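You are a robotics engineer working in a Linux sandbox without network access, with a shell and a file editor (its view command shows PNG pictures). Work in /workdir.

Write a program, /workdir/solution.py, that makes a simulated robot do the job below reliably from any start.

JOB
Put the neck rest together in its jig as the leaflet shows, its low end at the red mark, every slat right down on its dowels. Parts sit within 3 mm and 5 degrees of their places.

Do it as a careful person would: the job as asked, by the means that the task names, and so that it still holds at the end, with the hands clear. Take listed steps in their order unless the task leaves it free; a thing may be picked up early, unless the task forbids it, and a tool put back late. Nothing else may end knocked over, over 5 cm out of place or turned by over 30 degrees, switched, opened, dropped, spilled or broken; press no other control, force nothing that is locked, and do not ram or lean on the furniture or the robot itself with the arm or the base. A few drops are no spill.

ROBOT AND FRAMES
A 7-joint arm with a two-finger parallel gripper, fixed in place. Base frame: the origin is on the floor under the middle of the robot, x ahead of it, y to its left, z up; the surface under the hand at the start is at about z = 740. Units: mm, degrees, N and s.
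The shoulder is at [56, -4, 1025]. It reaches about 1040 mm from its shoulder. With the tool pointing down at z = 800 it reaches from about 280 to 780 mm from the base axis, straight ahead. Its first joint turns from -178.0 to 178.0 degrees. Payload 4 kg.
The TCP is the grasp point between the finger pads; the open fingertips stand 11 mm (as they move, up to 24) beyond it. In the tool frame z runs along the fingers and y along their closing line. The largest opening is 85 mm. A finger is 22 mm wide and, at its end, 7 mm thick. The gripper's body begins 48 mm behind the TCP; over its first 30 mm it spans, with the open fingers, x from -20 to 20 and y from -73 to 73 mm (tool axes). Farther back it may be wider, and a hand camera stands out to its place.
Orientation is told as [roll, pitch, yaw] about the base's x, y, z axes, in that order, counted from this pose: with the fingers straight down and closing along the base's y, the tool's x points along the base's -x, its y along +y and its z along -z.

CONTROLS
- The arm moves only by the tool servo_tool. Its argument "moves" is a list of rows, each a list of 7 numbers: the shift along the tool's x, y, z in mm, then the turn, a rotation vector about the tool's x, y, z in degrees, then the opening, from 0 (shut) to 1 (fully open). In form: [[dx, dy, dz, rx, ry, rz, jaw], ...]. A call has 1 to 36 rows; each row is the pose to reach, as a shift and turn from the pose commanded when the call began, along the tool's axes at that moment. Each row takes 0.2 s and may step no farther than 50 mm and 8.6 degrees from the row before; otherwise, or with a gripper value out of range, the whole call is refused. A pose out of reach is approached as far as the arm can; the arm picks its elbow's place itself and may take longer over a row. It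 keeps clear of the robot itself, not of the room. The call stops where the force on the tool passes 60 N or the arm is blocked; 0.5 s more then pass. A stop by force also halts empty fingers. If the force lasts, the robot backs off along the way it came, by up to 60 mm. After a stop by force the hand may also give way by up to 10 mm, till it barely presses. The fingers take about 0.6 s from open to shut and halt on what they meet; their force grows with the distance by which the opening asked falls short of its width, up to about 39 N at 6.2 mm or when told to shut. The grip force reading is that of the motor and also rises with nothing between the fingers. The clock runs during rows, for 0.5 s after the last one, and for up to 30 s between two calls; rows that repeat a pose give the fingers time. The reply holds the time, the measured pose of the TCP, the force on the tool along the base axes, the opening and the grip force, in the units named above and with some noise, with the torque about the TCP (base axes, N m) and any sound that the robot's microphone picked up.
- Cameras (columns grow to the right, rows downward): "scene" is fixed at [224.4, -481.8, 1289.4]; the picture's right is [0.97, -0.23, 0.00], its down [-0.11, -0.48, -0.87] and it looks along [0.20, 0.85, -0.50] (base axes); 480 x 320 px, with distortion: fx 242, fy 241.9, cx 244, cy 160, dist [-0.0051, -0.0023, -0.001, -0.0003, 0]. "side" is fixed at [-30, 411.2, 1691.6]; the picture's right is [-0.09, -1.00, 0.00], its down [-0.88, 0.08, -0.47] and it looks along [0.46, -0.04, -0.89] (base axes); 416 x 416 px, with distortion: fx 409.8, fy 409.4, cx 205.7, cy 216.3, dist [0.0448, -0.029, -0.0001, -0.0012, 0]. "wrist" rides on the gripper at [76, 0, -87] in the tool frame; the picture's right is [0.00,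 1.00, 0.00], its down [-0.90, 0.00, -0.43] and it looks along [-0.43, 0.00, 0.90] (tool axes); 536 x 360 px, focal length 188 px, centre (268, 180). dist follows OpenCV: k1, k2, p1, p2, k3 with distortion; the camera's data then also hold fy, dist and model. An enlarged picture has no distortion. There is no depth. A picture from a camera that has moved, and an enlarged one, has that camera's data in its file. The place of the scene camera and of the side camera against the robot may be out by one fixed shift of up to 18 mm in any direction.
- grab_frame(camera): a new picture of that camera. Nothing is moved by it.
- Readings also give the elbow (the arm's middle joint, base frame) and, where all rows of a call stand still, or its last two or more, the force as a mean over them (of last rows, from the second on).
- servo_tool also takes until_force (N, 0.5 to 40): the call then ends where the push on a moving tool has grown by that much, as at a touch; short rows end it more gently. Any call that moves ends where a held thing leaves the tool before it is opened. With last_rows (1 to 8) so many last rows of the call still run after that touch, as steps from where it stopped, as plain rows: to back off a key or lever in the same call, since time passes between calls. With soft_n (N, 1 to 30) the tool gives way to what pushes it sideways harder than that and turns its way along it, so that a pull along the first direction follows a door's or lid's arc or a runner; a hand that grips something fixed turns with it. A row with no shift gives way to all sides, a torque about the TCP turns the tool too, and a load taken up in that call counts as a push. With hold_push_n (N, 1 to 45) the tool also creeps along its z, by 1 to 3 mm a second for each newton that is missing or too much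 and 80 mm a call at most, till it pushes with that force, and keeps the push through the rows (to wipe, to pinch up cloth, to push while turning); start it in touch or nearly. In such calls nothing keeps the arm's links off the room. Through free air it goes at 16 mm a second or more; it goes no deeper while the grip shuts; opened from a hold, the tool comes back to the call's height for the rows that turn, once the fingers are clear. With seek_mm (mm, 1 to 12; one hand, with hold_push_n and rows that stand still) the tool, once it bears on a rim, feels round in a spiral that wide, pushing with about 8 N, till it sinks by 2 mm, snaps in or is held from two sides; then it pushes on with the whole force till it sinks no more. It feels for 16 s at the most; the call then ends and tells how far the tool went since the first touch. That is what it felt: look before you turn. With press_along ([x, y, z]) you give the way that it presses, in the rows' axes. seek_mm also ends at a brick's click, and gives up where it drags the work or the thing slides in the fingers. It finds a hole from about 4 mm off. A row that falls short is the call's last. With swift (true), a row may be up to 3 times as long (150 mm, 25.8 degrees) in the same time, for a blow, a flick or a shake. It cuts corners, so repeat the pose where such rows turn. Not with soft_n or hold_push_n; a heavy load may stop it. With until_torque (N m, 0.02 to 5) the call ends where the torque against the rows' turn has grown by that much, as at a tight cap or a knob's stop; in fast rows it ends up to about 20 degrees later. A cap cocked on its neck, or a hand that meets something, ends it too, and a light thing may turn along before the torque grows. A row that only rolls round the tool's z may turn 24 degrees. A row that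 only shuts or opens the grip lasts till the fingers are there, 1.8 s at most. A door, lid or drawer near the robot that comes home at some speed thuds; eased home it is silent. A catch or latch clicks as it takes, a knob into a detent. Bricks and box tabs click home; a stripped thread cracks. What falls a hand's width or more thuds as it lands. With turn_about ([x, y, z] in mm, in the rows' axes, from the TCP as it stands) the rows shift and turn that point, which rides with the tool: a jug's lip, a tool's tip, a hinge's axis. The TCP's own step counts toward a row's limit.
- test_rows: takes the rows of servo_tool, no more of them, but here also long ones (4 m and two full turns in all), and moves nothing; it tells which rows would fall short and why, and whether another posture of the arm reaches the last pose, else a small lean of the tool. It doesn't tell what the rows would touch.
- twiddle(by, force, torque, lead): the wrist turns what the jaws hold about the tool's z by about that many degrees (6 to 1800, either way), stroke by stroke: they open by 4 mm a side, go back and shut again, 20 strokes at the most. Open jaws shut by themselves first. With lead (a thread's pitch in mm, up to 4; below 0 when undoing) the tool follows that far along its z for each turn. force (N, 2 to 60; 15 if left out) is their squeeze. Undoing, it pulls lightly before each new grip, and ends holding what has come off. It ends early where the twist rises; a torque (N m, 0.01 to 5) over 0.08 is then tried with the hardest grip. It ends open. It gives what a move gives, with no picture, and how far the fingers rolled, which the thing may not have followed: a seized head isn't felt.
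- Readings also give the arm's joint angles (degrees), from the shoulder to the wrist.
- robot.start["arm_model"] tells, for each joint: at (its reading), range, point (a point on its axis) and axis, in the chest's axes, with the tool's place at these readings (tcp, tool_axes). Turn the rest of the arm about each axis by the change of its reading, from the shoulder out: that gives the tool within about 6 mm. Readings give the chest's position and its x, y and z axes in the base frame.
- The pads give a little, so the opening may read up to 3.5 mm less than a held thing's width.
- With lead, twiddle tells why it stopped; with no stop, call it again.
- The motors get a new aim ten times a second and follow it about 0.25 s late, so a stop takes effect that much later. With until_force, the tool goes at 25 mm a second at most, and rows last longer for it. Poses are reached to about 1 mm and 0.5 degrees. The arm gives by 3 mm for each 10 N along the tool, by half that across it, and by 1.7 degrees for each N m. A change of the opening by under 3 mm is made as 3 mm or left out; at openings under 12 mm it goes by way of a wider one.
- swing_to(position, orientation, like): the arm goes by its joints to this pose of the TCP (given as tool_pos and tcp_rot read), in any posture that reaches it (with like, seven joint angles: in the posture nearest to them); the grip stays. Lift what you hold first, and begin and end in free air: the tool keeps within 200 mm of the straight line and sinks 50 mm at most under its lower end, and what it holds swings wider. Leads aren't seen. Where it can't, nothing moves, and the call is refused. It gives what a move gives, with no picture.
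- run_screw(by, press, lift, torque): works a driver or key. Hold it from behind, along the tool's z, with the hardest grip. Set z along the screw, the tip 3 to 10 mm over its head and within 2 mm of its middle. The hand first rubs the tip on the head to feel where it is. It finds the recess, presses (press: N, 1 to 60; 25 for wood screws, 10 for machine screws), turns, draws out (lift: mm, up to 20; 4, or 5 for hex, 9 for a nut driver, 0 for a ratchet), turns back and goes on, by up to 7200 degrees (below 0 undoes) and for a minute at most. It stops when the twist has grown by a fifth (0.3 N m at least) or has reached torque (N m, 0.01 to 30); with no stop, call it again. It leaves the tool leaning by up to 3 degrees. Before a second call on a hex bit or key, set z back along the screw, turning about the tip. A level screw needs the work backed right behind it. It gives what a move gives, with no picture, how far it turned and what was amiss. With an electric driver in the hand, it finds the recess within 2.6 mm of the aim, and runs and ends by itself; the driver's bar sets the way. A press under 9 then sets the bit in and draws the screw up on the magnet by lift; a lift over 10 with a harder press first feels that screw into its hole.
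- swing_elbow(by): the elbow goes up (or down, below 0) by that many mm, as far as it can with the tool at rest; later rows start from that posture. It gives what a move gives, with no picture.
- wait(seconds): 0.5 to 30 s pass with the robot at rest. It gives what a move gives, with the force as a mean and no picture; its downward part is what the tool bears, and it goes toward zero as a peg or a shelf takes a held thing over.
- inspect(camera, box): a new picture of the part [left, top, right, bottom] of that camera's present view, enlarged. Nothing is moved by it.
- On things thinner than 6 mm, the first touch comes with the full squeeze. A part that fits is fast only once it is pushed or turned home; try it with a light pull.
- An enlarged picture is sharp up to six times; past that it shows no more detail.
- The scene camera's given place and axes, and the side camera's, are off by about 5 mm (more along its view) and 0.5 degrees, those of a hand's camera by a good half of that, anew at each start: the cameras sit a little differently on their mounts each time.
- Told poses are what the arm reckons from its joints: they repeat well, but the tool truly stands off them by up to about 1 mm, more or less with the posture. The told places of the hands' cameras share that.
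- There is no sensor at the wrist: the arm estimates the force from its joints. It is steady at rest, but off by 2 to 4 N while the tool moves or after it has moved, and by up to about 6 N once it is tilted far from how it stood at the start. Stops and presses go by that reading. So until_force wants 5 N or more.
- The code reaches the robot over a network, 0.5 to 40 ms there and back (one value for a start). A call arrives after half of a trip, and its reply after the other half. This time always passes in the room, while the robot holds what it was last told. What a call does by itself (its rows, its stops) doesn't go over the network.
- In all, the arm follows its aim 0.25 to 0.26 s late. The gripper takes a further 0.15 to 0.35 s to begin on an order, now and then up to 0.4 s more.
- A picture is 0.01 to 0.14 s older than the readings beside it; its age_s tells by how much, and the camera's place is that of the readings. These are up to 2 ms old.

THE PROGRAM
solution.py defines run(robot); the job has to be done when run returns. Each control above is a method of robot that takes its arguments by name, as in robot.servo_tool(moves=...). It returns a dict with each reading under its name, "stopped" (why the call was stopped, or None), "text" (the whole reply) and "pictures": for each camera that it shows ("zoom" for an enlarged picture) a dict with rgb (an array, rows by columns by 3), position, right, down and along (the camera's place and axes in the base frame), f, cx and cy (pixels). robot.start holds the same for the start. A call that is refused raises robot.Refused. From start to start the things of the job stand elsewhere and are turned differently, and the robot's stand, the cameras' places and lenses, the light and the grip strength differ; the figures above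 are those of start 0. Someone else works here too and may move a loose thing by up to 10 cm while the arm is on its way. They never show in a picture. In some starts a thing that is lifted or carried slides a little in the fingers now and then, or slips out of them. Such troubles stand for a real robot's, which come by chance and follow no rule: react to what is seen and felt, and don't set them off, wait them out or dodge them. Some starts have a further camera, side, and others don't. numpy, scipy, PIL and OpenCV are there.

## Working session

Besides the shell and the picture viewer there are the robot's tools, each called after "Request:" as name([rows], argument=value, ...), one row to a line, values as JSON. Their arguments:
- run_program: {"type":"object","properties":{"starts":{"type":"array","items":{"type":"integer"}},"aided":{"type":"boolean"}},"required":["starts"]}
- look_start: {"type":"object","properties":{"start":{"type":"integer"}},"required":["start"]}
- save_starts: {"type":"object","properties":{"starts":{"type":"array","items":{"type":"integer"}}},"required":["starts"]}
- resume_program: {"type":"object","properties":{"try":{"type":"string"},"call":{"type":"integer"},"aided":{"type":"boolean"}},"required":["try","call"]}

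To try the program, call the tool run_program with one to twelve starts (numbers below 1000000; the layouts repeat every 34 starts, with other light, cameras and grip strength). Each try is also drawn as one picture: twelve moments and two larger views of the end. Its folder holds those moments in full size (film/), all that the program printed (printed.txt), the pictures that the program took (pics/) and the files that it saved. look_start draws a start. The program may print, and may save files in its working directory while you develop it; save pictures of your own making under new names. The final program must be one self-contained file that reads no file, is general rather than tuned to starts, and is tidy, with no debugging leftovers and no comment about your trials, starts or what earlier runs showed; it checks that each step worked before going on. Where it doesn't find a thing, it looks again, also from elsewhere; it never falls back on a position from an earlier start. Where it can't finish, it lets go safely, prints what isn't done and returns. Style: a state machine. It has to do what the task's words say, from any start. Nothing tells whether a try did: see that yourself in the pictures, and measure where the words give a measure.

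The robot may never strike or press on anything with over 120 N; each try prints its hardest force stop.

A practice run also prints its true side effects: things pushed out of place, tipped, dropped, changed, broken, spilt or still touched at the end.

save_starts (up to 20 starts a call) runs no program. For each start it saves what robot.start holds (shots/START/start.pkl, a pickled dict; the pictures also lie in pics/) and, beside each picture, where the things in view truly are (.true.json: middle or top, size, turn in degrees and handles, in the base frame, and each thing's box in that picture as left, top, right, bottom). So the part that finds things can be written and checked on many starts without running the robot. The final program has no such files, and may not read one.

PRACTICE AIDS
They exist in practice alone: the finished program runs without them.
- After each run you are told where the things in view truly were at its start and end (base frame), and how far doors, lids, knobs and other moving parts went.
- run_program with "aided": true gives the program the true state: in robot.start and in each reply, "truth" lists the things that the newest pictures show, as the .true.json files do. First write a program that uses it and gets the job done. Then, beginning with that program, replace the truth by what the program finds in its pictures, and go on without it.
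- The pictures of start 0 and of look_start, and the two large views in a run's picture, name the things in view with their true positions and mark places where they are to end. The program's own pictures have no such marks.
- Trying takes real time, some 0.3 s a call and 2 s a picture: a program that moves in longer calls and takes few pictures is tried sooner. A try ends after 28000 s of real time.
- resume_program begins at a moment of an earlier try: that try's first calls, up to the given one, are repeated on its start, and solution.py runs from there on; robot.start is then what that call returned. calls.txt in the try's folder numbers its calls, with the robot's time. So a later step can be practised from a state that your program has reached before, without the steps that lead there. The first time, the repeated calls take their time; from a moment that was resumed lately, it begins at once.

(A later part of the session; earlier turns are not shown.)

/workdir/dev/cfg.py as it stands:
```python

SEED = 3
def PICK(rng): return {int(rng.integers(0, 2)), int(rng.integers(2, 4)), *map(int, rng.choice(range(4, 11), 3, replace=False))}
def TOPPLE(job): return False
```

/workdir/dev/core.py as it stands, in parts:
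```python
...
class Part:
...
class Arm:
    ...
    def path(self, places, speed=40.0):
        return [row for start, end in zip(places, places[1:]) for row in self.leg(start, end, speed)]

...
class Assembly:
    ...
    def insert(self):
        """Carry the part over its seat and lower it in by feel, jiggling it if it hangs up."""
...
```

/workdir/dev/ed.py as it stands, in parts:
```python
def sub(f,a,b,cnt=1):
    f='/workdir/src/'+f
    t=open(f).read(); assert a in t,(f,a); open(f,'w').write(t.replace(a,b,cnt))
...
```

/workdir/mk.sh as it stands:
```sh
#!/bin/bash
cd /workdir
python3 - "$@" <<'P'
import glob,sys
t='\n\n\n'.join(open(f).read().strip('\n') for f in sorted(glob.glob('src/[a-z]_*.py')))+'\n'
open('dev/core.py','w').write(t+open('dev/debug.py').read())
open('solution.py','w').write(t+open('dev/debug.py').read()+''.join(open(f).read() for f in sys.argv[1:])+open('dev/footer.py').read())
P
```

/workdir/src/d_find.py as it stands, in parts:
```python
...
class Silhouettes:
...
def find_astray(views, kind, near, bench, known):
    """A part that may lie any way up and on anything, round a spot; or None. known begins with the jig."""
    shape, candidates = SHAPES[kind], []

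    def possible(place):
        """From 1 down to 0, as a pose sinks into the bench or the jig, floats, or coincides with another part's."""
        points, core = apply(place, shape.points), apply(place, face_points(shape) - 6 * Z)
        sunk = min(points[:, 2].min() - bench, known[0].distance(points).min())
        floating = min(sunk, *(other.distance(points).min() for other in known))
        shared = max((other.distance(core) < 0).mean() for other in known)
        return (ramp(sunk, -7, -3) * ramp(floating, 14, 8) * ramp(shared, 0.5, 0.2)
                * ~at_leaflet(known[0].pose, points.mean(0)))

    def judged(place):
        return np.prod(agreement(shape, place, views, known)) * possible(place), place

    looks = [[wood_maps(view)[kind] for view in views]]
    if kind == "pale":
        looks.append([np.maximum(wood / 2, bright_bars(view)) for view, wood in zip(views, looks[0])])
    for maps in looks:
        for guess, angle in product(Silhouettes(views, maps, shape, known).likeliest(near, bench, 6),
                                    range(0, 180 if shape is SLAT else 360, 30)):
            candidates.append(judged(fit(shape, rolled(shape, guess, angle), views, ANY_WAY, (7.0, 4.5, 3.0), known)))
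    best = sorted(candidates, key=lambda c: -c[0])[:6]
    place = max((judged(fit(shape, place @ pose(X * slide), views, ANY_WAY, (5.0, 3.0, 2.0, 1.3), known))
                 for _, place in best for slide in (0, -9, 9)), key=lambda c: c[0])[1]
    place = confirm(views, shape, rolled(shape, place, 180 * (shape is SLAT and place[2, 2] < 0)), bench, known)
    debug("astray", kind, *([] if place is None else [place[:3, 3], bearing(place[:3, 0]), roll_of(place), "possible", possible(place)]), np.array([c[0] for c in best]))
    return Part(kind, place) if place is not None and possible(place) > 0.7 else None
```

```bash
cd /workdir && cat src/e_arm.py src/f_plan.py
```

```text
# ----------------------------------------------------------------------------- the arm

UPPER_ARM, FOREARM = 420.8, 314.4
WRIST_REACH = (285.0, 729.0)         # how near and how far the wrist's centre may be from the shoulder


class Trouble(Exception):
    """A step did not go as planned."""


class FellShort(Trouble):
    """A move ended early, though it touched nothing."""


class Arm:
    """Motions and pictures; every move is planned from the measured pose."""

    def __init__(self, robot):
        self.robot = robot
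        self.reading = robot.start
        self.jaw = robot.start["gripper_width"]
        self.mount = np.eye(4)
        joints = robot.start["arm_model"]["point"]
        self.shoulder = np.array(robot.start["chest position"]) + (*joints[0][:2], joints[1][2])

    @property
    def pose(self):
        turned = Rotation.from_euler("xyz", self.reading["tcp_rot"], degrees=True).as_matrix()
        return pose(self.reading["tool_pos"], turned @ TOOL_DOWN)

    @property
    def opening(self):
        return self.reading["gripper_width"]

    def azimuth(self, place):
        return bearing(place[:3, 3] - self.shoulder)

    def twist(self, place):
        """How far the camera's side is turned from pointing straight away from the robot."""
        return wrap(bearing(place[:3, 0]) - self.azimuth(place))

    def posture(self, place):
        """With the elbow up: the upper arm's forward lean, and the wrist's bend inward and sideways."""
        wrist = apply(place, -WRIST_LENGTH * Z) - self.shoulder
        span, side = norm(wrist), unit(np.cross(Z, wrist))
        spread = np.arccos(min((UPPER_ARM ** 2 + span ** 2 - FOREARM ** 2) / (2 * UPPER_ARM * span), 1))
        upper = turn(-side * np.degrees(spread)) @ unit(wrist)
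        fore = unit(wrist - UPPER_ARM * upper)
        return (np.degrees(np.arctan2(upper @ np.cross(side, Z), upper[2])),
                np.degrees(np.arctan2(place[:3, 2] @ np.cross(side, fore), place[:3, 2] @ fore)),
                np.degrees(np.arcsin(place[:3, 2] @ side)))

    def span(self, place):
        return norm(apply(place, -WRIST_LENGTH * Z) - self.shoulder)

    def reaches(self, place, spare=0.0):
        if not WRIST_REACH[0] < self.span(place) < WRIST_REACH[1] - spare or abs(self.twist(place)) > 140:
            return False
        lean, inward, sideways = self.posture(place)
        return lean > 12 and -0.4 * abs(sideways) < inward < 105

    def bend(self, place):
        return norm(self.posture(place)[1:])

    def strain(self, place):
        """A cost for poses that turn the last joint far, or nearly stretch the wrist or the arm straight."""
        return abs(self.twist(place)) / 60 + max(22 - self.bend(place), 0) / 4 + max(self.span(place) - 700, 0) / 5

    def at_ease(self, place):
        """Whether a pose is in reach with the joints well away from where they could flip over."""
        return self.reaches(place) and self.bend(place) > 12 and self.span(place) > 330

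    def send(self, poses, **options):
        """Run through poses, given as if the tool stood just where it was told to; True if not stopped."""
        start, jaw = self.pose, float(np.clip(self.jaw / MAX_OPENING, 0, 1))
        self.reading = self.robot.servo_tool(moves=[[*offset(start, p).tolist(), jaw] for p in poses], **options)
        if "left the tool" in (self.reading["stopped"] or ""):
            raise Trouble("the part slipped out of the fingers")
        return self.reading["stopped"] is None

    def leg(self, start, end, speed, twist=None):
        """Eased rows from one pose straight to another, turning the way that the wrist can."""
        swing = wrap(self.azimuth(end) - self.azimuth(start))
        yaw = swing + self.twist(end) - (self.twist(start) if twist is None else twist)
        rest = turn_vector(start[:3, :3].T @ turn(-Z * yaw) @ end[:3, :3])
        shift = end[:3, 3] - start[:3, 3]
        count = int(np.ceil(1.3 * max(norm(shift) / speed, (abs(yaw) + norm(rest)) / 7.0, 0.5)))
        shares = np.arange(1, count + 1) / count
        return [pose(start[:3, 3] + share * shift, turn(Z * yaw * share) @ start[:3, :3] @ turn(rest * share))
                for share in 0.45 * shares + 0.55 * shares ** 2 * (3 - 2 * shares)]

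    def path(self, places, speed=40.0):
        return [row for start, end in zip(places, places[1:]) for row in self.leg(start, end, speed)]

    def follow(self, rows):
        """Run rows through free air, in as few calls as they allow."""
        while rows:
            start, count = self.pose, 1
            while count < min(len(rows), 34) and norm(turn_vector(inverse(start) @ rows[count])) < 100:
                count += 1
            batch, rows = rows[:count], rows[count:]
            if not self.send(batch + batch[-1:] * (0 if rows else 2)) and "force" in self.reading["stopped"]:
                raise Trouble("the hand ran into something")
            miss = offset(batch[-1], self.pose)
            if norm(miss[:3]) > 10 or norm(miss[3:]) > 3:
                raise FellShort("a move fell short")
            rows = rows and self.leg(self.pose, batch[-1], 40.0) + rows

    def move(self, *places, speed=40.0):
        self.follow(self.path([self.pose, *places], speed))

    def back_off(self, shift):
        """Shift the tool, as far as the arm can."""
        self.send(self.leg(self.pose, shifted(self.pose, shift), 15.0))

    def settle(self, place):
        """Go to a pose nearby, and trim it till it is about as exact as the arm gets."""
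        for _ in range(4):
            miss = offset(place, self.pose)
            if norm(miss[:3]) + 1.5 * norm(miss[3:]) < 1.2:
                return
            self.move(place, speed=20)

    def feel(self, place, force, step=2.5):
        """Go straight to a pose in short rows; True if a touch of that force ended it."""
        start = self.pose
        count = int(np.clip(np.ceil(norm(offset(start, place)[:3]) / step), 1, 34))
        rows = [blend(start, place, (k + 1) / count) for k in range(count)]
        return not self.send(rows + rows[-1:], until_force=force)

    def tip_height(self, surface):
        """The height of the shut fingertips over a surface (the xy plane of a pose)."""
        return apply(inverse(surface) @ self.pose, lattice((-11, 11), (0,), (fingertip_depth(0),)))[:, 2].min()

    def probe(self, surface, force):
        """Lower the shut fingertips onto a surface; a touch that comes early is tried once more."""
        for _ in range(2):
            self.feel(shifted(self.pose, -surface[:3, 2] * (self.tip_height(surface) + 14)), force)
            if self.tip_height(surface) < 6:
                break

    def jiggle(self, held, nudges):
        """Press a held part down lightly while it makes small moves in its own axes."""
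        start = self.pose
        rows = [held @ nudge(np.array(delta, float)) @ inverse(held) @ start for delta in nudges for _ in range(2)]
        self.send(rows + [start] * 3, hold_push_n=10, press_along=(-held[:3, 2] @ start[:3, :3]).tolist())

    def set_jaw(self, opening):
        self.jaw = opening
        self.send([self.pose] * 4)

    def unwind(self):
        """Turn the camera to the far side of the hand, towards the middle of the last joint's range."""
        start = self.pose
        last = self.reading["joint angles"][6]
        twist = last + wrap(self.twist(start) - last)
        self.follow(self.leg(start, pose(start[:3, 3], hand_axes(self.azimuth(start), 0)), 40.0, twist))

    def raise_elbow(self, beyond=0.0):
        """Bring the elbow back up over the hand if it has swung out by more than an angle."""
        angles = self.reading["joint angles"]
        if abs(angles[2]) > beyond and abs(angles[5]) > 15 and self.posture(self.pose)[0] > 10:
            self.reading = self.robot.swing_elbow(by=200)
            debug("elbow", angles, self.reading["joint angles"])

    @property
    def contorted(self):
        angles = self.reading["joint angles"]
        return angles[1] < 0 or abs(angles[2]) > 80 or abs(angles[4]) > 100 or angles[5] < 0 or abs(angles[6]) > 165

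    def straighten(self, spot):
        """Rise, then swing the joints to the plain posture, with the hand upright at a spot in free air."""
        for aside in (0, 0, -45, 45, -45, 45, -90, 90, 0, 0):
            if self.pose[2, 3] < spot[2] - 80:
                outward = 30 if self.span(self.pose) < 550 else -30
                self.back_off(turn(Z * (self.azimuth(self.pose) + aside)) @ (outward, 0, 45))
        azimuth = self.azimuth(pose(spot))
        self.reading = self.robot.swing_to(position=spot.tolist(), orientation=[0.0, 0.0, wrap(azimuth + 180)],
                                           like=[azimuth, 20, 0, 90, 0, 70, 0])
        debug("straightened", self.reading["joint angles"], self.reading["stopped"])

    def look(self, points=None, margin=15.0):
        """A picture from the hand, enlarged as far as it still holds those of the points above the fingers."""
        if points is not None:
            whole = self.robot.start["pictures"]["wrist"]
            size = np.array(whole["rgb"].shape[1::-1])
            local = apply(inverse(self.pose @ CAMERA_IN_TOOL), points)
            depth = np.maximum(local[:, 2:], 20)
            low = np.clip(((local[:, :2] - margin) / depth * whole["f"]).min(0) + size / 2, 0, size)
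            high = np.clip(((local[:, :2] + margin) / depth * whole["f"]).max(0) + size / 2, 0, size * (1, 0.6))
            half = size / 2 * max(((high - low) / size).max(), 1 / 6)
            if half[0] < 0.45 * size[0]:
                middle = np.clip((low + high) / 2, half, size - half)
                box = [int(v) for v in (*(middle - half), *(middle + half))]
                return View(self.robot.inspect(camera="wrist", box=box)["pictures"]["zoom"], self.mount, self.opening)
        return View(self.robot.grab_frame(camera="wrist")["pictures"]["wrist"], self.mount, self.opening)

    def viewpoint(self, target, yaw, lean, distance):
        """A pose in reach, near the one asked for, that shows a target well above the fingers."""
        sight, side = turn(-Y * 8) @ Z, turn(Z * bearing(target - self.shoulder)) @ Y
        options = []
        for pull, nearer in product(range(-32, 50, 4), range(0, 40, 8)):
            axes = turn(-side * pull) @ hand_axes(yaw, lean)
            place = pose(target - axes @ (sight * distance * (1 - nearer / 100) + CAMERA_IN_TOOL[:3, 3]), axes)
            if self.reaches(place, spare=25) and place[2, 3] > target[2] + 120:
                options.append((abs(pull) + nearer + 2 * max(21 - self.posture(place)[0], 0), place))
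        if not options:
            raise Trouble("no viewpoint is in reach")
        return min(options, key=lambda option: option[0])[1]
# ----------------------------------------------------------------------------- ways to hold a part

LEAN = 18.0        # the hand's usual lean, which gives its camera a good view of a held part
DETOUR = 15.0      # the cost of each time that a part has to be put down and taken anew


@dataclass(eq=False)
class Grasp:
    hand: np.ndarray       # the tool's pose in the part's frame
    span: float            # of the wood between the open fingers
    width: float           # and the least that it may be between the shut ones
    taken_at: float        # the part's roll when it is taken
    left_at: float         # and when it is put down
    cost: float
    direct: bool = False   # whether the part can go straight into the jig, held like this
    opening: float = 0.0


def face_grasps(shape, taken_at, left_at, xs, depths, detours, leans=(LEAN, 10, 2, 25, 32, 40, 48)):
    """Grasps across a part, from over whatever is up at a given roll: a long face, or else an edge."""
    cos, sin = abs(roll(taken_at)[1, 1:3])
    for x, depth, yaw, lean in product(xs, depths, (0, 180), leans):
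        section = np.array([shape.thickness, shape.top(x + 11 * sin)])
        span, height, axes = round(section @ (cos, sin), 1), section @ (sin, cos), hand_axes(yaw, lean)
        tip = Z * (height / 2 - depth + 11 * np.sin(np.radians(lean)))
        hand = pose((x, 0, section[1] / 2)) @ roll(-taken_at) @ pose(tip - axes[:, 2] * fingertip_depth(span), axes)
        direct = not detours and abs(x - xs[0]) < 40
        cost = abs(lean - LEAN) / 5 + abs(x - xs[0]) / 8 + (depths[0] - depth) / 3 + DETOUR * max(detours, not direct)
        yield Grasp(hand, span, section.min() if taken_at % 90 else span, taken_at, left_at, cost, direct)


def handle_grasps(shape, handles, width, slants, clearance):
    """Grasps by a horn or dowel of a part that lies on its side; a quarter turn then stands it up."""
    for handle, side, slant, yaw in product(handles, (-1, 1), slants, (-90, 90)):
        axes = turn(-X * side * slant) @ hand_axes(yaw, 0)
        across, up = 1.8 + 11 * np.cos(np.radians(slant)), clearance + 11 * np.sin(np.radians(slant))
        tip = np.array([0, side * (across - shape.thickness / 2), up])
        hand = handle @ pose(tip - axes[:, 2] * fingertip_depth(width), axes)
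        if apply(hand, hand_points(width))[:, 2].min() > 12:
            yield Grasp(hand, width, width, 90 * side, 0, DETOUR + abs(slant - slants[0]) / 5)


def list_grasps(shape):
    """All ways to take a part, the best first. One that is the wrong way up is left tilted, to tip over."""
    xs = shape.grip_x + np.array([0, -12, 12, -35, 35, -60, 60, -80, 80] + [-120, 120] * (shape is SLAT))
    depths = {STRETCHER: (20, 16, 12), CHEEK: (37, 31, 25), SLAT: (13, 9.5, 6.5)}[shape]
    grasps = list(face_grasps(shape, 0, 0, xs, depths, 0))
    for side in (-1, 1):
        if shape is SLAT:
            grasps += face_grasps(shape, 90 * side, 50 * side, xs[:5], (14,), 1)
        else:
            grasps += face_grasps(shape, 90 * side, 90 * side, (14, -22, -59) if shape is CHEEK else xs[:7], (14, 9), 2)
            grasps += face_grasps(shape, 180, 140 * side, xs[:5], (14,), 3)
        for angle in (65, 45, 25) * (shape is not CHEEK):
            left_at = min(angle, 50) if shape is SLAT else angle
            grasps += face_grasps(shape, angle * side, left_at * side, xs[[0, 3, 4]], (22, 17, 12), 2, (LEAN, 2, 35))
    if shape is STRETCHER:
        grasps += handle_grasps(shape, [pose((x, 0, 14)) for x in (-117.75, 117.75)], 14.5, (55, 65, 45, 72), 3.5)
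    if shape is CHEEK:
        grasps += handle_grasps(shape, DOWELS[4:2:-1], 2 * DOWEL_RADIUS, (68, 60), 3.0)
    return sorted(grasps, key=lambda grasp: grasp.cost)


GRASPS = {shape: list_grasps(shape) for shape in (STRETCHER, CHEEK, SLAT)}

# ----------------------------------------------------------------------------- the bench and what is on it

STEPS = ([("stretcher", level_pose(x, 0, 0, 90)) for x in (SLOT_X, -SLOT_X)]
         + [("cheek", level_pose(0, y, 0, 0)) for y in (-NOTCH_Y, NOTCH_Y)]
         + [(colour, dowel @ level_pose(0, 0, 0, 90)) for colour, dowel in zip(SLAT_COLOURS, DOWELS)])
HALF_TURN = level_pose(0, 0, 0, 180)
PARKING = {"stretcher": [level_pose(-66, y, 0, yaw) for y in (-15, 15) for yaw in (0, 180)],
           "cheek": [level_pose(0, y, STRETCHER.height, yaw) @ pose(-27 * X) for y in (0, 40) for yaw in (0, 180)]}


class Skyline:
    """A map of how high things stand on the bench, each of them grown by a margin."""

    CELL, CELLS = 5.0, 480

    def __init__(self, things, bench):
        heights = np.full((self.CELLS, self.CELLS), bench, np.float32)
        points = np.vstack([thing.points for thing in things])
        np.maximum.at(heights, self.cells(points), points[:, 2])
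        self.heights = cv2.dilate(heights, cv2.getStructuringElement(cv2.MORPH_ELLIPSE, (9, 9)))

    def cells(self, points):
        cells = np.clip(np.round(points[..., :2] / self.CELL + self.CELLS / 2), 0, self.CELLS - 1).astype(int)
        return cells[..., 0], cells[..., 1]

    def gap(self, points):
        """The least height of a set of points over what is under them."""
        return (points[..., 2] - self.heights[self.cells(points)]).min(-1)

    def lift(self, rows, points):
        """Rows raised, in one smooth hump, till these points of the tool pass over everything."""
        heights = np.array([row[2, 3] + max(12 - self.gap(apply(row, points)), 0) for row in rows])
        apart = abs(np.subtract.outer(*[np.arange(len(rows))] * 2))
        heights = (heights - 20 * np.maximum(apart - 1, 0)).max(1)
        heights = np.minimum(np.maximum.accumulate(heights), np.maximum.accumulate(heights[::-1])[::-1])
        return [shifted(row, Z * (height - row[2, 3])) for row, height in zip(rows, heights)]


class Bench:
    """What is known of the jig and the parts, and the plans that follow from it."""

    def __init__(self, arm, jig):
        self.arm, self.jig = arm, jig
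        self.level, self.facing = jig[2, 3] - PLATE[2], bearing(jig[:3, 0])
        self.loose, self.placed = [], [None] * len(STEPS)

    @property
    def step(self):
        return self.placed.index(None)

    @property
    def missing(self):
        """The kinds of the parts whose whereabouts are unknown."""
        kinds = [kind for (kind, _), part in zip(STEPS, self.placed) if part is None]
        for part in self.loose:
            kinds.remove(part.kind)
        return kinds

    @property
    def uncovered(self):
        """The parts that carry no other."""
        layers = [[part for part in self.placed[a:b] if part] for a, b in ((4, None), (2, 4), (0, 2))]
        return self.loose + next(filter(None, layers), [])

    def things(self, but=None):
        return [Part("jig", self.jig)] + [part for part in self.loose + self.placed if part and part is not but]

    def forget(self, part):
        self.loose = [other for other in self.loose if other is not part]
        self.placed = [None if other is part else other for other in self.placed]

    def stands(self, part):
        return part.pose[2, 2] > 0.999 and abs(part.pose[2, 3] - self.level) < 1

    def room(self, points, things):
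        """The least distance from some points to these things; far below 0 if they meet bench or leaflet."""
        if points[:, 2].min() < self.level + 0.8 or at_leaflet(self.jig, points).any():
            return -99.0
        return min(thing.distance(points).min() for thing in things)

    def seats(self):
        """The poses that put the next part in its place, going by the parts that carry it."""
        kind, place = STEPS[self.step]
        if kind == "cheek":
            far, near = (max((apply(part.pose, X * x) for x in (-NOTCH_Y, NOTCH_Y)),
                             key=lambda p: place[1, 3] * apply(inverse(self.jig), p)[1]) for part in self.placed[:2])
            return [level_pose(*((far + near) / 2)[:2], self.jig[2, 3], bearing(far - near))]
        seat = self.jig @ place
        if kind != "stretcher":
            right, left = (cheek.pose @ DOWELS[self.step - 4] for cheek in self.placed[2:4])
            along = unit(left[:3, 3] - right[:3, 3])
            across = unit(np.cross(left[:3, 2] + right[:3, 2], along))
            seat = pose((left[:3, 3] + right[:3, 3]) / 2, np.column_stack([along, across, np.cross(along, across)]))
        return [seat, seat @ HALF_TURN]

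    def seat_for(self, hand):
        """The seat that suits the arm best with the hand so placed on the part; None if none is in reach."""
        seats = [seat for seat in self.seats() if all(self.arm.reaches(seat @ pose(Z * z) @ hand) for z in (0, 32))]
        return min(seats, key=lambda seat: self.arm.strain(seat @ hand), default=None)

    def seated(self, part):
        """Whether a part seems to lie in the next seat."""
        return any(norm(apply(seat, part.shape.points) - part.points).max() < 3.5 for seat in self.seats())

    def in_the_way(self, part):
        """Whether a part lies in the next seat or just over it."""
        points = apply(self.seats()[0], SHAPES[STEPS[self.step][0]].points)
        return min(part.distance(points + Z * rise).min() for rise in (0, 15, 30)) < 2

    def plan_grasp(self, part, things, shunned=()):
        """The best way to take a part that the arm's reach and the things round it allow; or None."""
        best, due = None, part.kind == STEPS[self.step][0]
        for grasp in GRASPS[part.shape]:
            if best and grasp.cost > best.cost:
                break
            tool, level = part.pose @ grasp.hand, (part.pose @ roll(-grasp.taken_at))[2, 2]
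            if level < 0.6 or not (self.arm.reaches(tool) and self.arm.reaches(shifted(tool, 50 * Z))):
                continue
            seat = self.seat_for(grasp.hand) if grasp.direct and due else None
            cost = grasp.cost + self.arm.strain(tool) + 10 * (1 - level) + 4 * sum(h is grasp.hand for h in shunned)
            cost += DETOUR * (grasp.direct and due) if seat is None else self.arm.strain(seat @ grasp.hand)
            if best and cost > best.cost or self.room(apply(tool, hand_points(grasp.span)), things) == -99:
                continue
            for margin in (5.0, 4.0, 3.0, 2.0):
                points = apply(tool, hand_points(grasp.span + 2 * margin))
                points = np.vstack([points + way_out(tool) * rise for rise in (0, 15, 40)])
                room = min(self.room(points, things), part.distance(points).min() + 3)
                if room > margin - 0.5:
                    break
            cost += 5 - margin + 4 * max(1.5 - room, 0)
            if room > -2 and (best is None or cost < best.cost):
                best = replace(grasp, cost=cost, direct=seat is not None, opening=grasp.span + 2 * margin)
        return best

    def hemmed_in(self):
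        """A slat so near the jig that the cheeks would keep the hand from it, with a grasp for now; or None."""
        cheeks = [Part(kind, self.jig @ place) for kind, place in STEPS if kind == "cheek"]
        for part in self.loose:
            if part.shape is SLAT and abs(apply(inverse(self.jig), part.middle)[1]) < 210:
                now, later = (self.plan_grasp(part, self.things(but=part) + more) for more in ([], cheeks))
                if now and (later is None or later.cost > now.cost + 4):
                    return part, now
        return None

    def spots(self, part, angle, things):
        """Poses in which a part would rest, rolled by an angle: on the jig if it is due, and on the bare bench."""
        skyline, spots = Skyline(things, self.level), []
        shifts = apply(self.jig, lattice(range(-150, 106, 15), range(-555, 556, 15), (0,))) * (1, 1, 0)
        shifts = shifts[abs(norm((shifts - self.arm.shoulder)[:, :2]) - 550) < 220]
        for yaw in range(0, 360, 30):
            place = resting(part.shape, np.zeros(3), self.facing + yaw, angle, self.level)
            points = shifts[:, None] + apply(place, part.shape.points)
            x, y, _ = np.moveaxis(apply(inverse(self.jig), points), -1, 0)
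            on_bench = (x > -170) & (abs(y) < 620) & ~at_leaflet(self.jig, points)
            spots += [shifted(place, shift) for shift in shifts[on_bench.all(1) & (skyline.gap(points) > -0.5)]]
        if angle == 0 and part.kind == STEPS[self.step][0]:
            spots += [self.jig @ place for place in PARKING.get(part.kind, ())
                      if self.room(apply(self.jig @ place, part.shape.points + Z), things) > 0]
        return sorted(spots, key=lambda s: norm(s[:3, 3] - part.pose[:3, 3]) + 2 * norm(s[:3, 3] - self.jig[:3, 3]))

    def free_spot(self, part, grasp):
        """Where to put a held part down: in easy reach, and best so that it is easy to take again; or None."""
        things, rated = self.things(but=part), []
        if part.kind != STEPS[self.step][0]:
            things += [Part(kind, self.jig @ place) for kind, place in STEPS]
        for spot in self.spots(part, grasp.left_at, things):
            tool = spot @ grasp.hand
            if not (self.arm.at_ease(tool) and self.arm.at_ease(shifted(tool, 60 * Z))):
                continue
            room = self.room(apply(tool, hand_points(grasp.span + 8)), things)
            if room > 4:
                then = self.plan_grasp(Part(part.kind, spot), things)
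                rated.append(((then.cost if then else 99) + 2 * self.arm.strain(tool) + max(10 - room, 0) / 2
                              + norm(spot[:3, 3] - self.jig[:3, 3]) / 100, spot))
                if len(rated) > 25 and min(r[0] for r in rated) < grasp.cost or len(rated) > 100:
                    break
        return min(rated, key=lambda r: r[0])[1] if rated else None

    def route(self, goal, points, part, speed):
        """Rows for the lowest clear way to a pose, for these points of the hand and the part in it, if any."""
        arm, start, skyline = self.arm, self.arm.pose, Skyline(self.things(but=part), self.level)

        def stop_near(place, inward):
            """A stop nearer to the robot or farther from it, with the hand leaning no more than usual."""
            if inward is None:
                return []
            upright = pose(place[:3, 3], hand_axes(bearing(place[:3, 0]), 0))
            share = LEAN / max(norm(offset(upright, place)), LEAN)
            return [shifted(blend(upright, place, share), turn(Z * arm.azimuth(place)) @ X * -inward)]

        ways = []
        for first, last in product((None, 0, 70, -70, 150), repeat=2):
            stops = [start, *stop_near(start, first), *stop_near(goal, last), goal]
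            rows = skyline.lift([start] + arm.path(stops, speed), points)
            faults = sum(2 * at_leaflet(self.jig, apply(row, points)).any() + 3 * (arm.span(row) > WRIST_REACH[1])
                         + (not arm.at_ease(row)) for row in rows)
            ways.append((faults + len(rows) / 5, rows))
            if len(ways) == 1 and not faults:
                break
        rows = min(ways, key=lambda way: way[0])[1]
        if len(ways) > 1: debug("route", ways[0][0] - len(ways[0][1]) / 5, min(w[0] for w in ways) - len(rows) / 5, len(ways[0][1]), len(rows))
        return arm.leg(start, rows[0], speed) + rows + arm.leg(rows[-1], goal, speed)
```

```bash
cd /workdir && cat src/g_job.py
```

```text
# ----------------------------------------------------------------------------- the job

BENCH_LEVEL = 740.0                   # roughly, till the jig has been touched
CALIBRATION_VIEWS = ((0, 35, 270), (-85, 20, 300), (-70, -5, 290), (0, -10, 290), (70, -5, 290), (85, 20, 300),
                     (0, 10, 230))    # yaw, lean and distance
SURVEY = [[(40, 430), (40, 270)], [(40, -270), (40, -430)], [(140, 500), (140, 350)], [(140, -350), (140, -500)],
          [(-40, 560), (-40, 200)], [(-40, -200), (-40, -560)], [(0, -90), (0, 90)]]   # pairs of spots by the jig
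INSERTION = {STRETCHER: (30, 17, -2), CHEEK: (46, 34, -2), SLAT: (30, 21, 7.5)}   # heights: hover, entry, end
JIGGLE = [(x, y, 0, 0, 0, yaw) for x, y, yaw in ((1.5, 0, 0), (3, 0, 0), (-1.5, 0, 0), (-3, 0, 0), (0, 2, 0),
                                                  (0, -2, 0), (0, 0, 1), (0, 0, -1))]
SEEN = 0.15                           # the least agreement of a picture with a part's pose
MAX_SETBACKS = 16                     # troubles and detours in one step


class Assembly:
    """The state machine: each state is a method that returns the next one."""

    def __init__(self, robot):
        self.arm, self.bench = Arm(robot), None
        self.part = self.grasp = self.seat = None    # what is being handled, how, and where it is to go
        self.grip = None                             # the part's pose in the tool's frame, while it is held
        self.tried, self.presses, self.setbacks = [], 0, 0
        self.failed = None                           # the state that met the last trouble

    # -- the hand and what it holds

    @property
    def held(self):
        return self.arm.pose @ self.grip

    @property
    def holding(self):
        return self.grip is not None and self.arm.opening > self.grasp.width - 5

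    @property
    def others(self):
        return self.bench.things(but=self.part)

    def travel(self, goal):
        arm, points, part, speed = self.arm, hand_points(round(self.arm.opening)), None, 40.0
        if self.grip is not None:
            points = np.vstack([points, apply(self.grip, self.part.shape.points)])
            part, speed = self.part, 20.0 if self.part.shape is CHEEK else 25.0
        arm.raise_elbow(beyond=35)
        for _ in range(3):
            try:
                return arm.follow(self.bench.route(goal, points, part, speed))
            except FellShort:
                debug("fell short", arm.reading["text"].replace("\n", " | "))
                if part is None:
                    self.straighten()
                arm.raise_elbow()
        raise Trouble("the arm cannot get there")

    def straighten(self):
        self.arm.straighten(apply(self.bench.jig, (-40, 0, 310)))

    def view_from(self, target, yaw, lean, distance, points):
        if self.arm.contorted:
            self.straighten()
        self.travel(self.arm.viewpoint(target, yaw, lean, distance))
        return self.arm.look(points)

    def clear_of_part(self, tool):
        """The first pose on the way out from a grasp at which the fingers could shut over the part."""
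        for rise in range(20, 90, 3):
            place = shifted(tool, way_out(tool) * rise)
            if self.part.distance(apply(place, hand_points(0))).min() > 10:
                break
        return place

    def check_grip(self):
        """See whether the part has slid in the fingers; False if the picture doesn't show how it lies there."""
        if not self.holding:
            raise Trouble("the part is no longer in the fingers")
        shape, view = self.part.shape, self.arm.look(apply(self.held, self.part.shape.points))
        before, anyhow = view.tool @ self.grip, (6, 0.3, 3, 0.3, 4, 0.4)
        sunk, quality = refit(shape, before, [view], (0, 0, 3, 0, 0, 0), [-Z * z for z in (0, 4, 8, 12)])
        free, better = refit(shape, sunk, [view], anyhow, [X * x for x in (0, -8, 8)])
        if better < 1.5 * SEEN:
            free, better = refit(shape, before, [view], anyhow, lattice(range(-24, 25, 8), (0,), range(-15, 1, 5)))
        place, seen = free if better > quality + 0.1 else sunk, max(quality, better) > SEEN
        debug("in hand", offset(before, sunk)[:3], quality, offset(before, free), better, self.arm.opening)
        if seen and norm(apply(place, shape.points) - apply(before, shape.points)).max() > 1.5:
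            self.grip = inverse(view.tool) @ place
        debug_held(self)
        return seen

    def lower(self):
        """Lower the held part straight down till it rests; a touch well above the bench has to come twice."""
        def gap():
            return apply(self.held, self.part.shape.points)[:, 2].min() - self.bench.level

        force, touched_at = 7, np.inf
        for _ in range(8):
            touched = self.arm.feel(shifted(self.arm.pose, -Z * np.clip(gap() + 2, 1, 80)), force)
            if gap() < 4 or touched and gap() > touched_at - 3:
                break
            if touched:
                force, touched_at = 10, gap()

    def let_go(self, slack):
        self.grip = None
        self.arm.set_jaw(self.arm.opening + slack)
        self.arm.move(self.clear_of_part(self.arm.pose), speed=15)

    # -- finding things

    def rediscover(self, views, kind, near):
        """Look in these views for a part that may lie any way round a spot."""
        bench, known = self.bench, self.bench.things()
        found = find_parts(views, [kind], bench.level, known) + [find_astray(views, kind, near, bench.level, known)]
        found = [part for part in found if part and not at_leaflet(bench.jig, part.middle - 60 * bench.jig[:3, 0])]
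        debug("rediscover", kind, [(p.middle, roll_of(p.pose), agreement(p.shape, p.pose, views, known)) for p in found])
        if found:
            bench.loose.append(max(found, key=lambda part: np.prod(agreement(part.shape, part.pose, views, known))))

    def review(self, views, parts):
        """Bring these parts' poses up to date, as far as the views show them, and seek those that are gone."""
        bench = self.bench
        for part in parts:
            others, face = bench.things(but=part), apply(part.pose, face_points(part.shape))
            if sum(in_sight(view, face + 30 * Z * (part is self.part), others).mean() > 0.7 for view in views) < 2:
                continue
            if part in bench.loose:
                place = confirm(views, part.shape, part.pose, bench.level, others)
                debug("review", part.kind, part.middle, place is not None and offset(part.pose, place))
                if place is not None:
                    part.pose = place
                    continue
            elif self.in_place(part, views, others) is not None:
                continue
            bench.forget(part)
            self.rediscover(views, part.kind, part.middle)

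    def in_place(self, part, views, others):
        """The exact pose of a part that should be in its seat; None if the views don't show it there."""
        place, quality = refit(part.shape, part.pose, views, (3, 3, 0, 0, 0, 2), others=others)
        debug("in place", part.kind, offset(part.pose, place), quality)
        return place if quality > SEEN and norm(apply(place, part.shape.points) - part.points).max() < 3.5 else None

    # -- states

    def locate_jig(self):
        """Find the jig, calibrate the hand's camera on it, and touch it for its height."""
        arm, level = self.arm, BENCH_LEVEL + PLATE[2]
        arm.unwind()
        views = [View(picture, opening=MAX_OPENING if name == "wrist" else None)
                 for name, picture in arm.robot.start["pictures"].items()]
        sightings = sorted(filter(None, (find_jig(view, level) for view in views)), key=lambda found: -found[1])
        spots = [(place[:3, 3], bearing(place[:3, 0]), 330) for place, _ in sightings]
        spots += [(turn(Z * yaw) @ (600, 0, level), yaw, 450) for yaw in (0, -35, 35, -70, 70)]
        for spot, yaw, distance in spots:
            arm.move(arm.viewpoint(spot, yaw, 15, distance))
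            views = [arm.look()]
            sighting = find_jig(views[0], level)
            if sighting:
                break
        else:
            raise Trouble("the jig is nowhere in sight")
        jig = fit(JIG, sighting[0], views, (20, 20, 0, 0, 0, 8), (20, 14, 10, 6, 4))
        for yaw, lean, distance in CALIBRATION_VIEWS:
            arm.move(arm.viewpoint(jig[:3, 3], bearing(jig[:3, 0]) + yaw, lean, distance))
            views.append(arm.look(apply(jig, JIG.points)))
        jig, arm.mount = calibrate(views, jig, 50)
        debug("jig0", jig[:3, 3], bearing(jig[:3, 0]), offset(np.eye(4), arm.mount), agreement(JIG, jig, views), arm.reading["joint angles"])
        if min(agreement(JIG, jig, views)) < 0.3:
            raise Trouble("the pictures of the jig do not agree")
        arm.jaw = 0
        arm.move(jig @ pose(45 * Z, hand_axes(0, LEAN)))
        arm.probe(jig, 8)
        jig = shifted(jig, Z * arm.tip_height(jig))
        arm.move(shifted(arm.pose, 30 * Z), speed=20)
        jig, arm.mount = calibrate(views, jig, 0.1)
        self.bench, arm.jaw = Bench(arm, jig), 40
        debug("jig", jig[:3, 3], self.bench.facing, offset(np.eye(4), arm.mount), agreement(JIG, jig, views))
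        return self.survey

    def survey(self):
        """Look along the bench till every part is accounted for."""
        bench = self.bench
        for spots in SURVEY:
            if not bench.missing:
                break
            views = [self.view_from(apply(bench.jig, (x, y, 0)), bench.facing, 15, 500,
                                    apply(bench.jig, lattice((x - 220, x + 230), (y - 240, y + 240), (0, 60))))
                     for x, y in spots]
            bench.loose += [part for part in find_parts(views, bench.missing, bench.level, bench.things())
                            if not at_leaflet(bench.jig, part.middle - 20 * bench.jig[:3, 0])]
            for kind in set(bench.missing) if self.setbacks else ():
                self.rediscover(views, kind, apply(bench.jig, (*np.mean(spots, 0), 0)))
        debug("survey", [(p.kind, apply(inverse(bench.jig), p.pose[:3, 3]).round().tolist()) for p in bench.loose], bench.missing)
        if self.part and self.part not in bench.things() and self.part.kind in bench.missing and self.setbacks < 3:
            raise Trouble("the part that went astray has not been found yet")
        return self.choose

    def choose(self):
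        """Pick the part for the next step, and the way to take it; one that does not stand well comes first."""
        arm, bench = self.arm, self.bench
        self.part = None
        if arm.contorted:
            self.straighten()
        if None not in bench.placed:
            return self.check_all
        kind = STEPS[bench.step][0]
        parts = [part for part in bench.loose if bench.in_the_way(part)]
        parts = parts or [part for part in bench.loose if part.kind == kind]
        for part in parts:
            if part.kind == kind and bench.seated(part) and self.presses < 2:
                self.part, self.grasp = part, GRASPS[part.shape][0]
                return self.revisit
        plans = [(part, bench.plan_grasp(part, bench.things(but=part), self.tried)) for part in parts]
        plans = [(part, grasp) for part, grasp in plans if grasp]
        if not plans:
            raise Trouble(f"a {parts[0].kind} part cannot be taken" if parts else f"no {kind} part is to be seen")
        self.part, self.grasp = min(plans, key=lambda plan: plan[1].cost + 99 * bench.stands(plan[0])
                                    + min(norm(plan[0].middle - bench.jig[:3, 3]), 260) / 8)
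        if kind == "cheek" and bench.stands(self.part) and self.setbacks < 4:
            self.part, self.grasp = bench.hemmed_in() or (self.part, self.grasp)
        self.tried.append(self.grasp.hand)
        debug("== step", bench.step, kind, self.part.pose[:3, 3], "roll", roll_of(self.part.pose), "hand", self.grasp.hand[:3, 3], self.grasp.hand[:3, 2], self.grasp.opening, self.grasp.cost, self.grasp.direct, self.grasp.taken_at, self.grasp.left_at)
        return self.approach

    def approach(self):
        """Come over the part in two stages, with a fresh look at it after each."""
        arm, bench, part, hand = self.arm, self.bench, self.part, self.grasp.hand
        arm.jaw = self.grasp.opening
        backs = [part.pose @ hand @ pose(-Z * back) for back in range(130, 0, -10)]
        goal = next(filter(arm.reaches, backs), backs[-1])
        for slides in ((0, -8, 8, -16, 16), (0,)):
            self.travel(goal)
            views = [arm.look(part.points)]
            place, quality = refit(part.shape, part.pose, views, ON_A_LEVEL, [X * x for x in slides], self.others)
            debug("approach", offset(part.pose, place), quality, arm.reading["joint angles"])
            if quality < SEEN and (bench.stands(part) and self.grasp.direct
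                                   or agreement(part.shape, place, views, self.others)[0] < 0.4):
                raise Trouble("the part is no longer where it was seen")
            part.pose = place
            goal = self.clear_of_part(place @ hand)
        arm.settle(goal)
        return self.take

    def take(self):
        arm, part, grasp = self.arm, self.part, self.grasp
        tool = part.pose @ grasp.hand
        if arm.feel(tool, 9, 4.0):
            raise Trouble("a finger came down on something")
        debug("down", offset(tool, arm.pose), arm.opening)
        arm.set_jaw(0)
        debug("shut", arm.opening, arm.reading["grasp_force"], offset(tool, arm.pose))
        if not grasp.width - 5 < arm.opening < grasp.span + 3:
            raise Trouble("the fingers did not shut on the part")
        view = arm.look(part.points)
        place, quality = refit(part.shape, part.pose, [view], (3, 3, 0, 0, 0, 2), others=self.others)
        debug("taken", offset(part.pose, place), quality)
        if grasp.direct and quality < 0.7 * SEEN:
            raise Trouble("the part does not lie in the fingers as planned")
        self.grip, self.presses = inverse(view.tool) @ (place if quality > SEEN else part.pose), 0
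        debug_held(self)
        arm.move(shifted(arm.pose, way_out(arm.pose) * 16), speed=12)
        self.seat = self.bench.seat_for(grasp.hand) if grasp.direct else None
        return self.carry_aside if self.seat is None else self.insert

    def insert(self):
        """Carry the part over its seat and lower it in by feel, jiggling it if it hangs up."""
        arm, seat = self.arm, self.seat
        hover, entry, end = INSERTION[self.part.shape]

        def over_seat(height):
            return seat @ pose(Z * height) @ inverse(self.grip)

        def short_by():
            return offset(seat, self.held)[2] - max(end, 0)

        self.travel(over_seat(hover))
        for tolerance in (2.5, 2.5, 8.0):
            if not self.check_grip() and self.setbacks < 2:
                raise Trouble("the part is not seen where the fingers should hold it")
            arm.settle(over_seat(entry))
            touched = arm.feel(over_seat(end), 10)
            debug("insert", touched, offset(seat, self.held), arm.reading["contact_force"], arm.reading["joint angles"])
            if short_by() > 1.5:
                arm.jiggle(self.held, JIGGLE)
                debug("jiggled", offset(seat, self.held), arm.reading["contact_force"], arm.reading["stopped"])
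                self.check_grip()
            if short_by() < tolerance:
                self.part.pose = seat
                self.let_go(4 if self.part.shape is SLAT else 8)
                return self.press
            arm.move(over_seat(hover), speed=12)
        raise Trouble("the part does not go into its place")

    def revisit(self):
        """Go back to a part that lies in its seat already."""
        self.part.pose = self.seat = self.bench.seat_for(self.grasp.hand)
        if self.seat is None:
            raise Trouble("the seat is out of reach")
        self.travel(self.clear_of_part(self.seat @ self.grasp.hand))
        return self.press

    def press(self):
        """Push a stretcher or slat home with the shut fingers, which also tells whether it is right down."""
        arm, shape = self.arm, self.part.shape
        self.presses += 1
        if shape is not CHEEK:
            top = self.seat @ pose(Z * shape.height)
            arm.set_jaw(0)
            arm.probe(top, 15)
            debug("pressed", arm.tip_height(top))
            if arm.tip_height(top) > 2:
                arm.jiggle(top, JIGGLE)
                debug("pressed again", arm.tip_height(top))
            height = arm.tip_height(top)
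            arm.move(shifted(arm.pose, top[:3, 2] * 16), speed=12)
            if abs(height) > 2.5:
                raise Trouble("the part is not right down in its place")
        return self.verify

    def verify(self):
        """See that the part sits in its place, and note just where, for the parts that go on it."""
        arm, bench, part = self.arm, self.bench, self.part
        arm.jaw = 40
        view = self.view_from(part.middle, bearing(arm.pose[:3, 0]), 15, 300, part.points)
        place = self.in_place(part, [view], self.others)
        if place is None:
            raise Trouble("the part is not seen in its place")
        part.pose = place
        bench.loose.remove(part)
        bench.placed[bench.step] = part
        self.tried, self.presses, self.setbacks = [], 0, 0
        return self.choose

    def carry_aside(self):
        """Take the held part to a free spot, from where it can be taken again in a better way."""
        self.part.pose = self.held
        spot = self.bench.free_spot(self.part, self.grasp)
        if spot is None:
            raise Trouble("there is no free spot for the part")
        debug("put down at", apply(inverse(self.bench.jig), spot[:3, 3]), bearing(spot[:3, 0]) - self.bench.facing, roll_of(spot))
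        self.travel(shifted(spot @ inverse(self.grip), 20 * Z))
        self.check_grip()
        self.tried = []
        return self.put_down

    def put_down(self):
        self.lower()
        debug("set", self.arm.reading["joint angles"])
        debug_held(self)
        self.part.pose, self.setbacks = self.held, self.setbacks + 1
        self.let_go(6)
        self.arm.back_off(self.arm.pose[:3, 2] * -30)
        return self.search

    def search(self):
        """Look from three sides round the part that was handled last, and note what has changed there."""
        bench = self.bench
        spot = (self.part.middle if self.part else bench.jig[:3, 3]) * (1, 1, 0) + Z * (bench.level + 20)
        self.arm.jaw = 40
        aside = 12 * (self.setbacks % 3 - 1)
        views = [self.view_from(spot, self.arm.azimuth(pose(spot)) + aside + yaw, lean, 400,
                                spot + lattice((-190, 190), (-190, 190), (0, 60)))
                 for yaw, lean in ((-55, 28), (0, 12), (55, 28))]
        self.review(views, sorted(bench.uncovered, key=lambda part: (part is not self.part, norm(part.middle - spot))))
        return self.survey

    def check_all(self):
        """With the hand well clear, see that every slat is still in its place."""
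        bench = self.bench
        self.part, points = None, np.vstack([part.points for part in bench.placed])
        views = [self.view_from(points.mean(0), bench.facing + yaw, 20, 360, points) for yaw in (-50, 50)]
        self.review(views, bench.uncovered)
        if None in bench.placed:
            raise Trouble("a slat has left its place")
        return None

    def recover(self):
        """Get the hand free after a trouble, then look anew."""
        arm = self.arm
        if self.bench is None:
            return self.locate_jig
        if self.holding:
            return self.put_down if self.failed == self.carry_aside else self.carry_aside
        if self.grip is not None:
            self.part.pose, self.grip = self.held, None
        if arm.jaw < arm.opening:
            arm.set_jaw(arm.opening + 8)
        arm.back_off(way_out(arm.pose) * 40)
        return self.search

    def give_up(self):
        """Lower a held part till it rests, let go, rise, and tell what is left to do."""
        arm, placed = self.arm, self.bench.placed if self.bench else [None] * len(STEPS)
        print("Not done:", ", ".join(f"part {k + 1} ({STEPS[k][0]})" for k, part in enumerate(placed) if not part))
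        if self.holding:
            self.lower()
            arm.set_jaw(arm.opening + 10)
        arm.move(shifted(arm.pose, Z * np.clip(BENCH_LEVEL + 250 - arm.pose[2, 3], 0, 150)), speed=20)
        return None

    def run(self):
        state = self.locate_jig
        while state:
            last_try = self.setbacks > MAX_SETBACKS
            try:
                state = self.give_up() if last_try else state()
            except (Trouble, self.arm.robot.Refused) as trouble:
                print(f"In state '{state.__name__}': {trouble}")
                debug("TROUBLE", state.__name__, trouble, self.arm.reading["text"].replace("\n", " | "))
                self.failed, self.setbacks = state, self.setbacks + 1
                state = None if last_try else self.recover


def run(robot):
    Assembly(robot).run()
```

```bash
cd /workdir && cat dev/ed.py && python3 - <<'P'
import sys; sys.path.insert(0,'dev')
from ed import *
sub('d_find.py','''    return Part(kind, place) if place is not None and possible(place) > 0.7 else None''','''    return Part(kind, place) if place is not None and possible(place) > 0.7 and judged(place)[0] > 0.22 else None''')
P
./mk.sh dev/drop_main.py dev/cfg.py && cat dev/plan_all.py && (time timeout 550 python3 dev/plan_all.py | tail -50)
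```

```text
def sub(f,a,b,cnt=1):
    f='/workdir/src/'+f
    t=open(f).read(); assert a in t,(f,a); open(f,'w').write(t.replace(a,b,cnt))
def between(f,a,b,new):
    f='/workdir/src/'+f
    t=open(f).read(); i=t.index(a); j=t.index(b,i); open(f,'w').write(t[:i]+new+t[j:])
from load import *
import time,json
class R: pass
for s in range(34):
    r=R(); r.start=pickle.load(open(f'/workdir/shots/{s}/start.pkl','rb'))
    arm=Arm(r)
    f=[find_jig(View(p,opening=85 if n=='wrist' else None),752.) for n,p in r.start['pictures'].items()]
    jig=max(filter(None,f),key=lambda f:f[1])[0]
    b=Bench(arm,jig); b.loose=true_parts(s)
    t=time.time(); out=[]
    if len(b.loose)!=11: print(s,'parts',len(b.loose))
    # viewpoints
    for yaw,lean,d in CALIBRATION_VIEWS+((0,15,330),): arm.viewpoint(jig[:3,3],b.facing+yaw,lean,d)
    for sp in SURVEY:
        for x,y in sp:
            try: arm.viewpoint(apply(jig,(x,y,0)),b.facing,15,500)
            except Trouble: out.append(f'noview{x,y}')
    while None in b.placed:
        kind=STEPS[b.step][0]
        if kind=='cheek' and (h:=b.hemmed_in()):
            sp=b.free_spot(*h); out.append('room'+str(apply(inverse(jig),h[0].middle)[1].round())+str(apply(inverse(jig),sp[:3,3])[:2].round())+f'{wrap(bearing(sp[:3,0])-b.facing):.0f}'); h[0].pose=sp; continue
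        plans=[(p,b.plan_grasp(p,b.things(but=p))) for p in b.loose if p.kind==kind]
        if not plans: out.append('missing'); break
        ok=[p for p in plans if p[1]]
        if not ok: out.append('NONE'); part=plans[0][0]
        else:
            part,g=min(ok,key=lambda p:p[1].cost+min(norm(p[0].middle-jig[:3,3]),260)/8)
            lean=np.degrees(np.arccos(-g.hand[2,2]))
            out.append(f"{lean:.0f}/{g.cost:.0f}"+('' if g.direct else '*'))
            if not g.direct:
                sp=b.free_spot(part,g); out.append(str(apply(inverse(jig),sp[:3,3])[:2].round())+str(b.plan_grasp(Part(kind,sp),b.things(but=part)).direct))
        part.pose=b.seats()[0]; b.loose.remove(part); b.placed[b.step]=part
    print(s,round(norm((jig[:3,3]-arm.shoulder)[:2])),round(wrap(b.facing-arm.azimuth(jig))),' '.join(out),f'{time.time()-t:.1f}s')
0 533 12 18/1 10/3 18/1 18/2 18/2 18/2 18/2 18/2 18/2 18/2 25/4 0.5s
1 499 -26 18/5 18/2 18/3 48/34* [ -2. 180.]True 2/4 18/3 10/4 18/3 18/3 10/3 2/5 2.0s
2 490 4 10/3 18/3 18/2 18/3 10/10 18/2 18/4 18/2 18/2 18/2 18/2 3.1s
3 536 5 18/3 10/3 18/1 18/1 18/2 18/2 18/4 18/2 18/3 18/3 18/2 0.8s
4 526 -2 18/2 18/2 18/1 18/1 18/2 18/4 18/3 18/2 18/2 18/2 18/2 0.9s
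5 437 20 2/6 2/4 18/1 10/2 18/3 18/3 18/4 18/3 18/6 10/4 18/6 1.1s
6 589 8 18/2 18/2 18/1 18/0 18/2 18/2 18/2 18/2 18/4 18/2 48/13 1.0s
7 412 0 10/4 10/4 10/2 10/3 10/5 18/2 18/2 18/4 18/6 18/2 18/4 2.6s
8 426 9 10/7 2/5 10/2 10/2 18/4 18/2 18/2 18/3 18/5 10/4 25/8 1.2s
9 538 -6 18/2 18/2 18/2 25/5 18/3 18/2 18/2 18/2 18/3 18/2 18/2 1.2s
10 443 19 2/5 2/5 18/1 10/2 18/2 18/3 18/3 18/6 18/3 2/5 2/5 2.2s
11 579 10 18/2 18/2 18/1 18/0 18/3 18/2 18/2 18/5 18/2 18/2 40/7 1.7s
12 488 7 18/3 18/3 18/1 10/3 18/3 18/2 18/2 18/2 18/2 18/2 18/3 0.6s
13 536 -2 10/3 18/2 18/1 48/27* [-150.  118.]True 10/6 18/2 18/2 18/2 18/2 18/2 18/2 2.4s
14 424 15 2/6 10/7 18/3 10/3 18/3 18/3 18/3 18/3 18/3 18/2 10/3 1.8s
15 421 11 2/9 2/5 18/2 10/2 18/3 18/2 18/2 18/3 18/3 18/7 10/5 2.3s
16 479 -7 18/2 32/9 10/2 18/2 10/4 18/2 18/3 18/2 18/3 18/2 18/3 0.7s
17 581 2 18/2 18/2 18/1 32/15 18/2 18/2 18/3 18/2 18/2 18/2 25/7 0.6s
18 441 21 2/5 2/5 18/1 10/2 18/5 18/3 18/3 18/3 18/3 10/4 2/5 1.9s
19 483 8 10/3 10/3 18/1 10/3 18/3 18/2 18/2 18/2 18/3 18/2 25/4 0.7s
20 478 -2 18/3 18/3 10/2 18/2 10/3 18/2 18/2 18/2 18/5 18/2 18/2 1.2s
21 576 5 18/2 18/2 18/1 18/2 18/4 18/2 18/2 18/2 18/2 18/2 18/3 0.8s
22 483 0 10/4 18/3 18/2 18/2 10/4 18/2 18/3 18/2 18/2 18/2 18/2 0.6s
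23 477 6 10/3 10/4 18/2 10/2 10/3 18/2 18/2 18/2 18/2 18/2 10/3 0.7s
24 483 9 10/3 10/3 18/1 10/2 18/3 18/2 18/2 18/2 18/2 18/3 18/2 0.6s
25 429 9 18/5 10/6 10/3 10/2 18/8 18/2 18/3 18/2 18/3 18/2 10/3 3.0s
26 545 15 10/4 10/3 18/1 18/1 18/2 18/2 18/2 18/3 10/4 18/3 NONE 20.2s
27 596 -9 18/3 18/2 25/4 32/7 18/3 18/2 18/3 18/2 18/2 18/2 18/5 0.6s
28 479 -6 18/3 18/2 10/2 18/2 10/3 18/2 18/2 18/2 18/3 18/2 10/3 0.7s
29 485 0 18/3 18/3 18/2 18/2 10/3 18/2 18/3 18/2 18/3 18/4 18/2 0.9s
30 482 2 18/2 18/2 18/2 18/2 18/2 18/2 18/2 18/3 18/5 18/2 18/2 3.2s
31 579 5 18/3 18/3 18/1 18/1 18/2 18/2 18/2 18/2 18/2 18/2 18/4 0.5s
32 546 4 10/6 10/3 18/1 18/1 18/2 18/2 18/11 18/2 18/2 18/2 32/5 6.2s
33 428 12 2/5 2/7 18/2 10/3 18/3 18/2 18/3 18/3 18/3 10/4 18/3 0.9s
real	1m13.729s
user	1m13.313s
sys	0m0.719s
```

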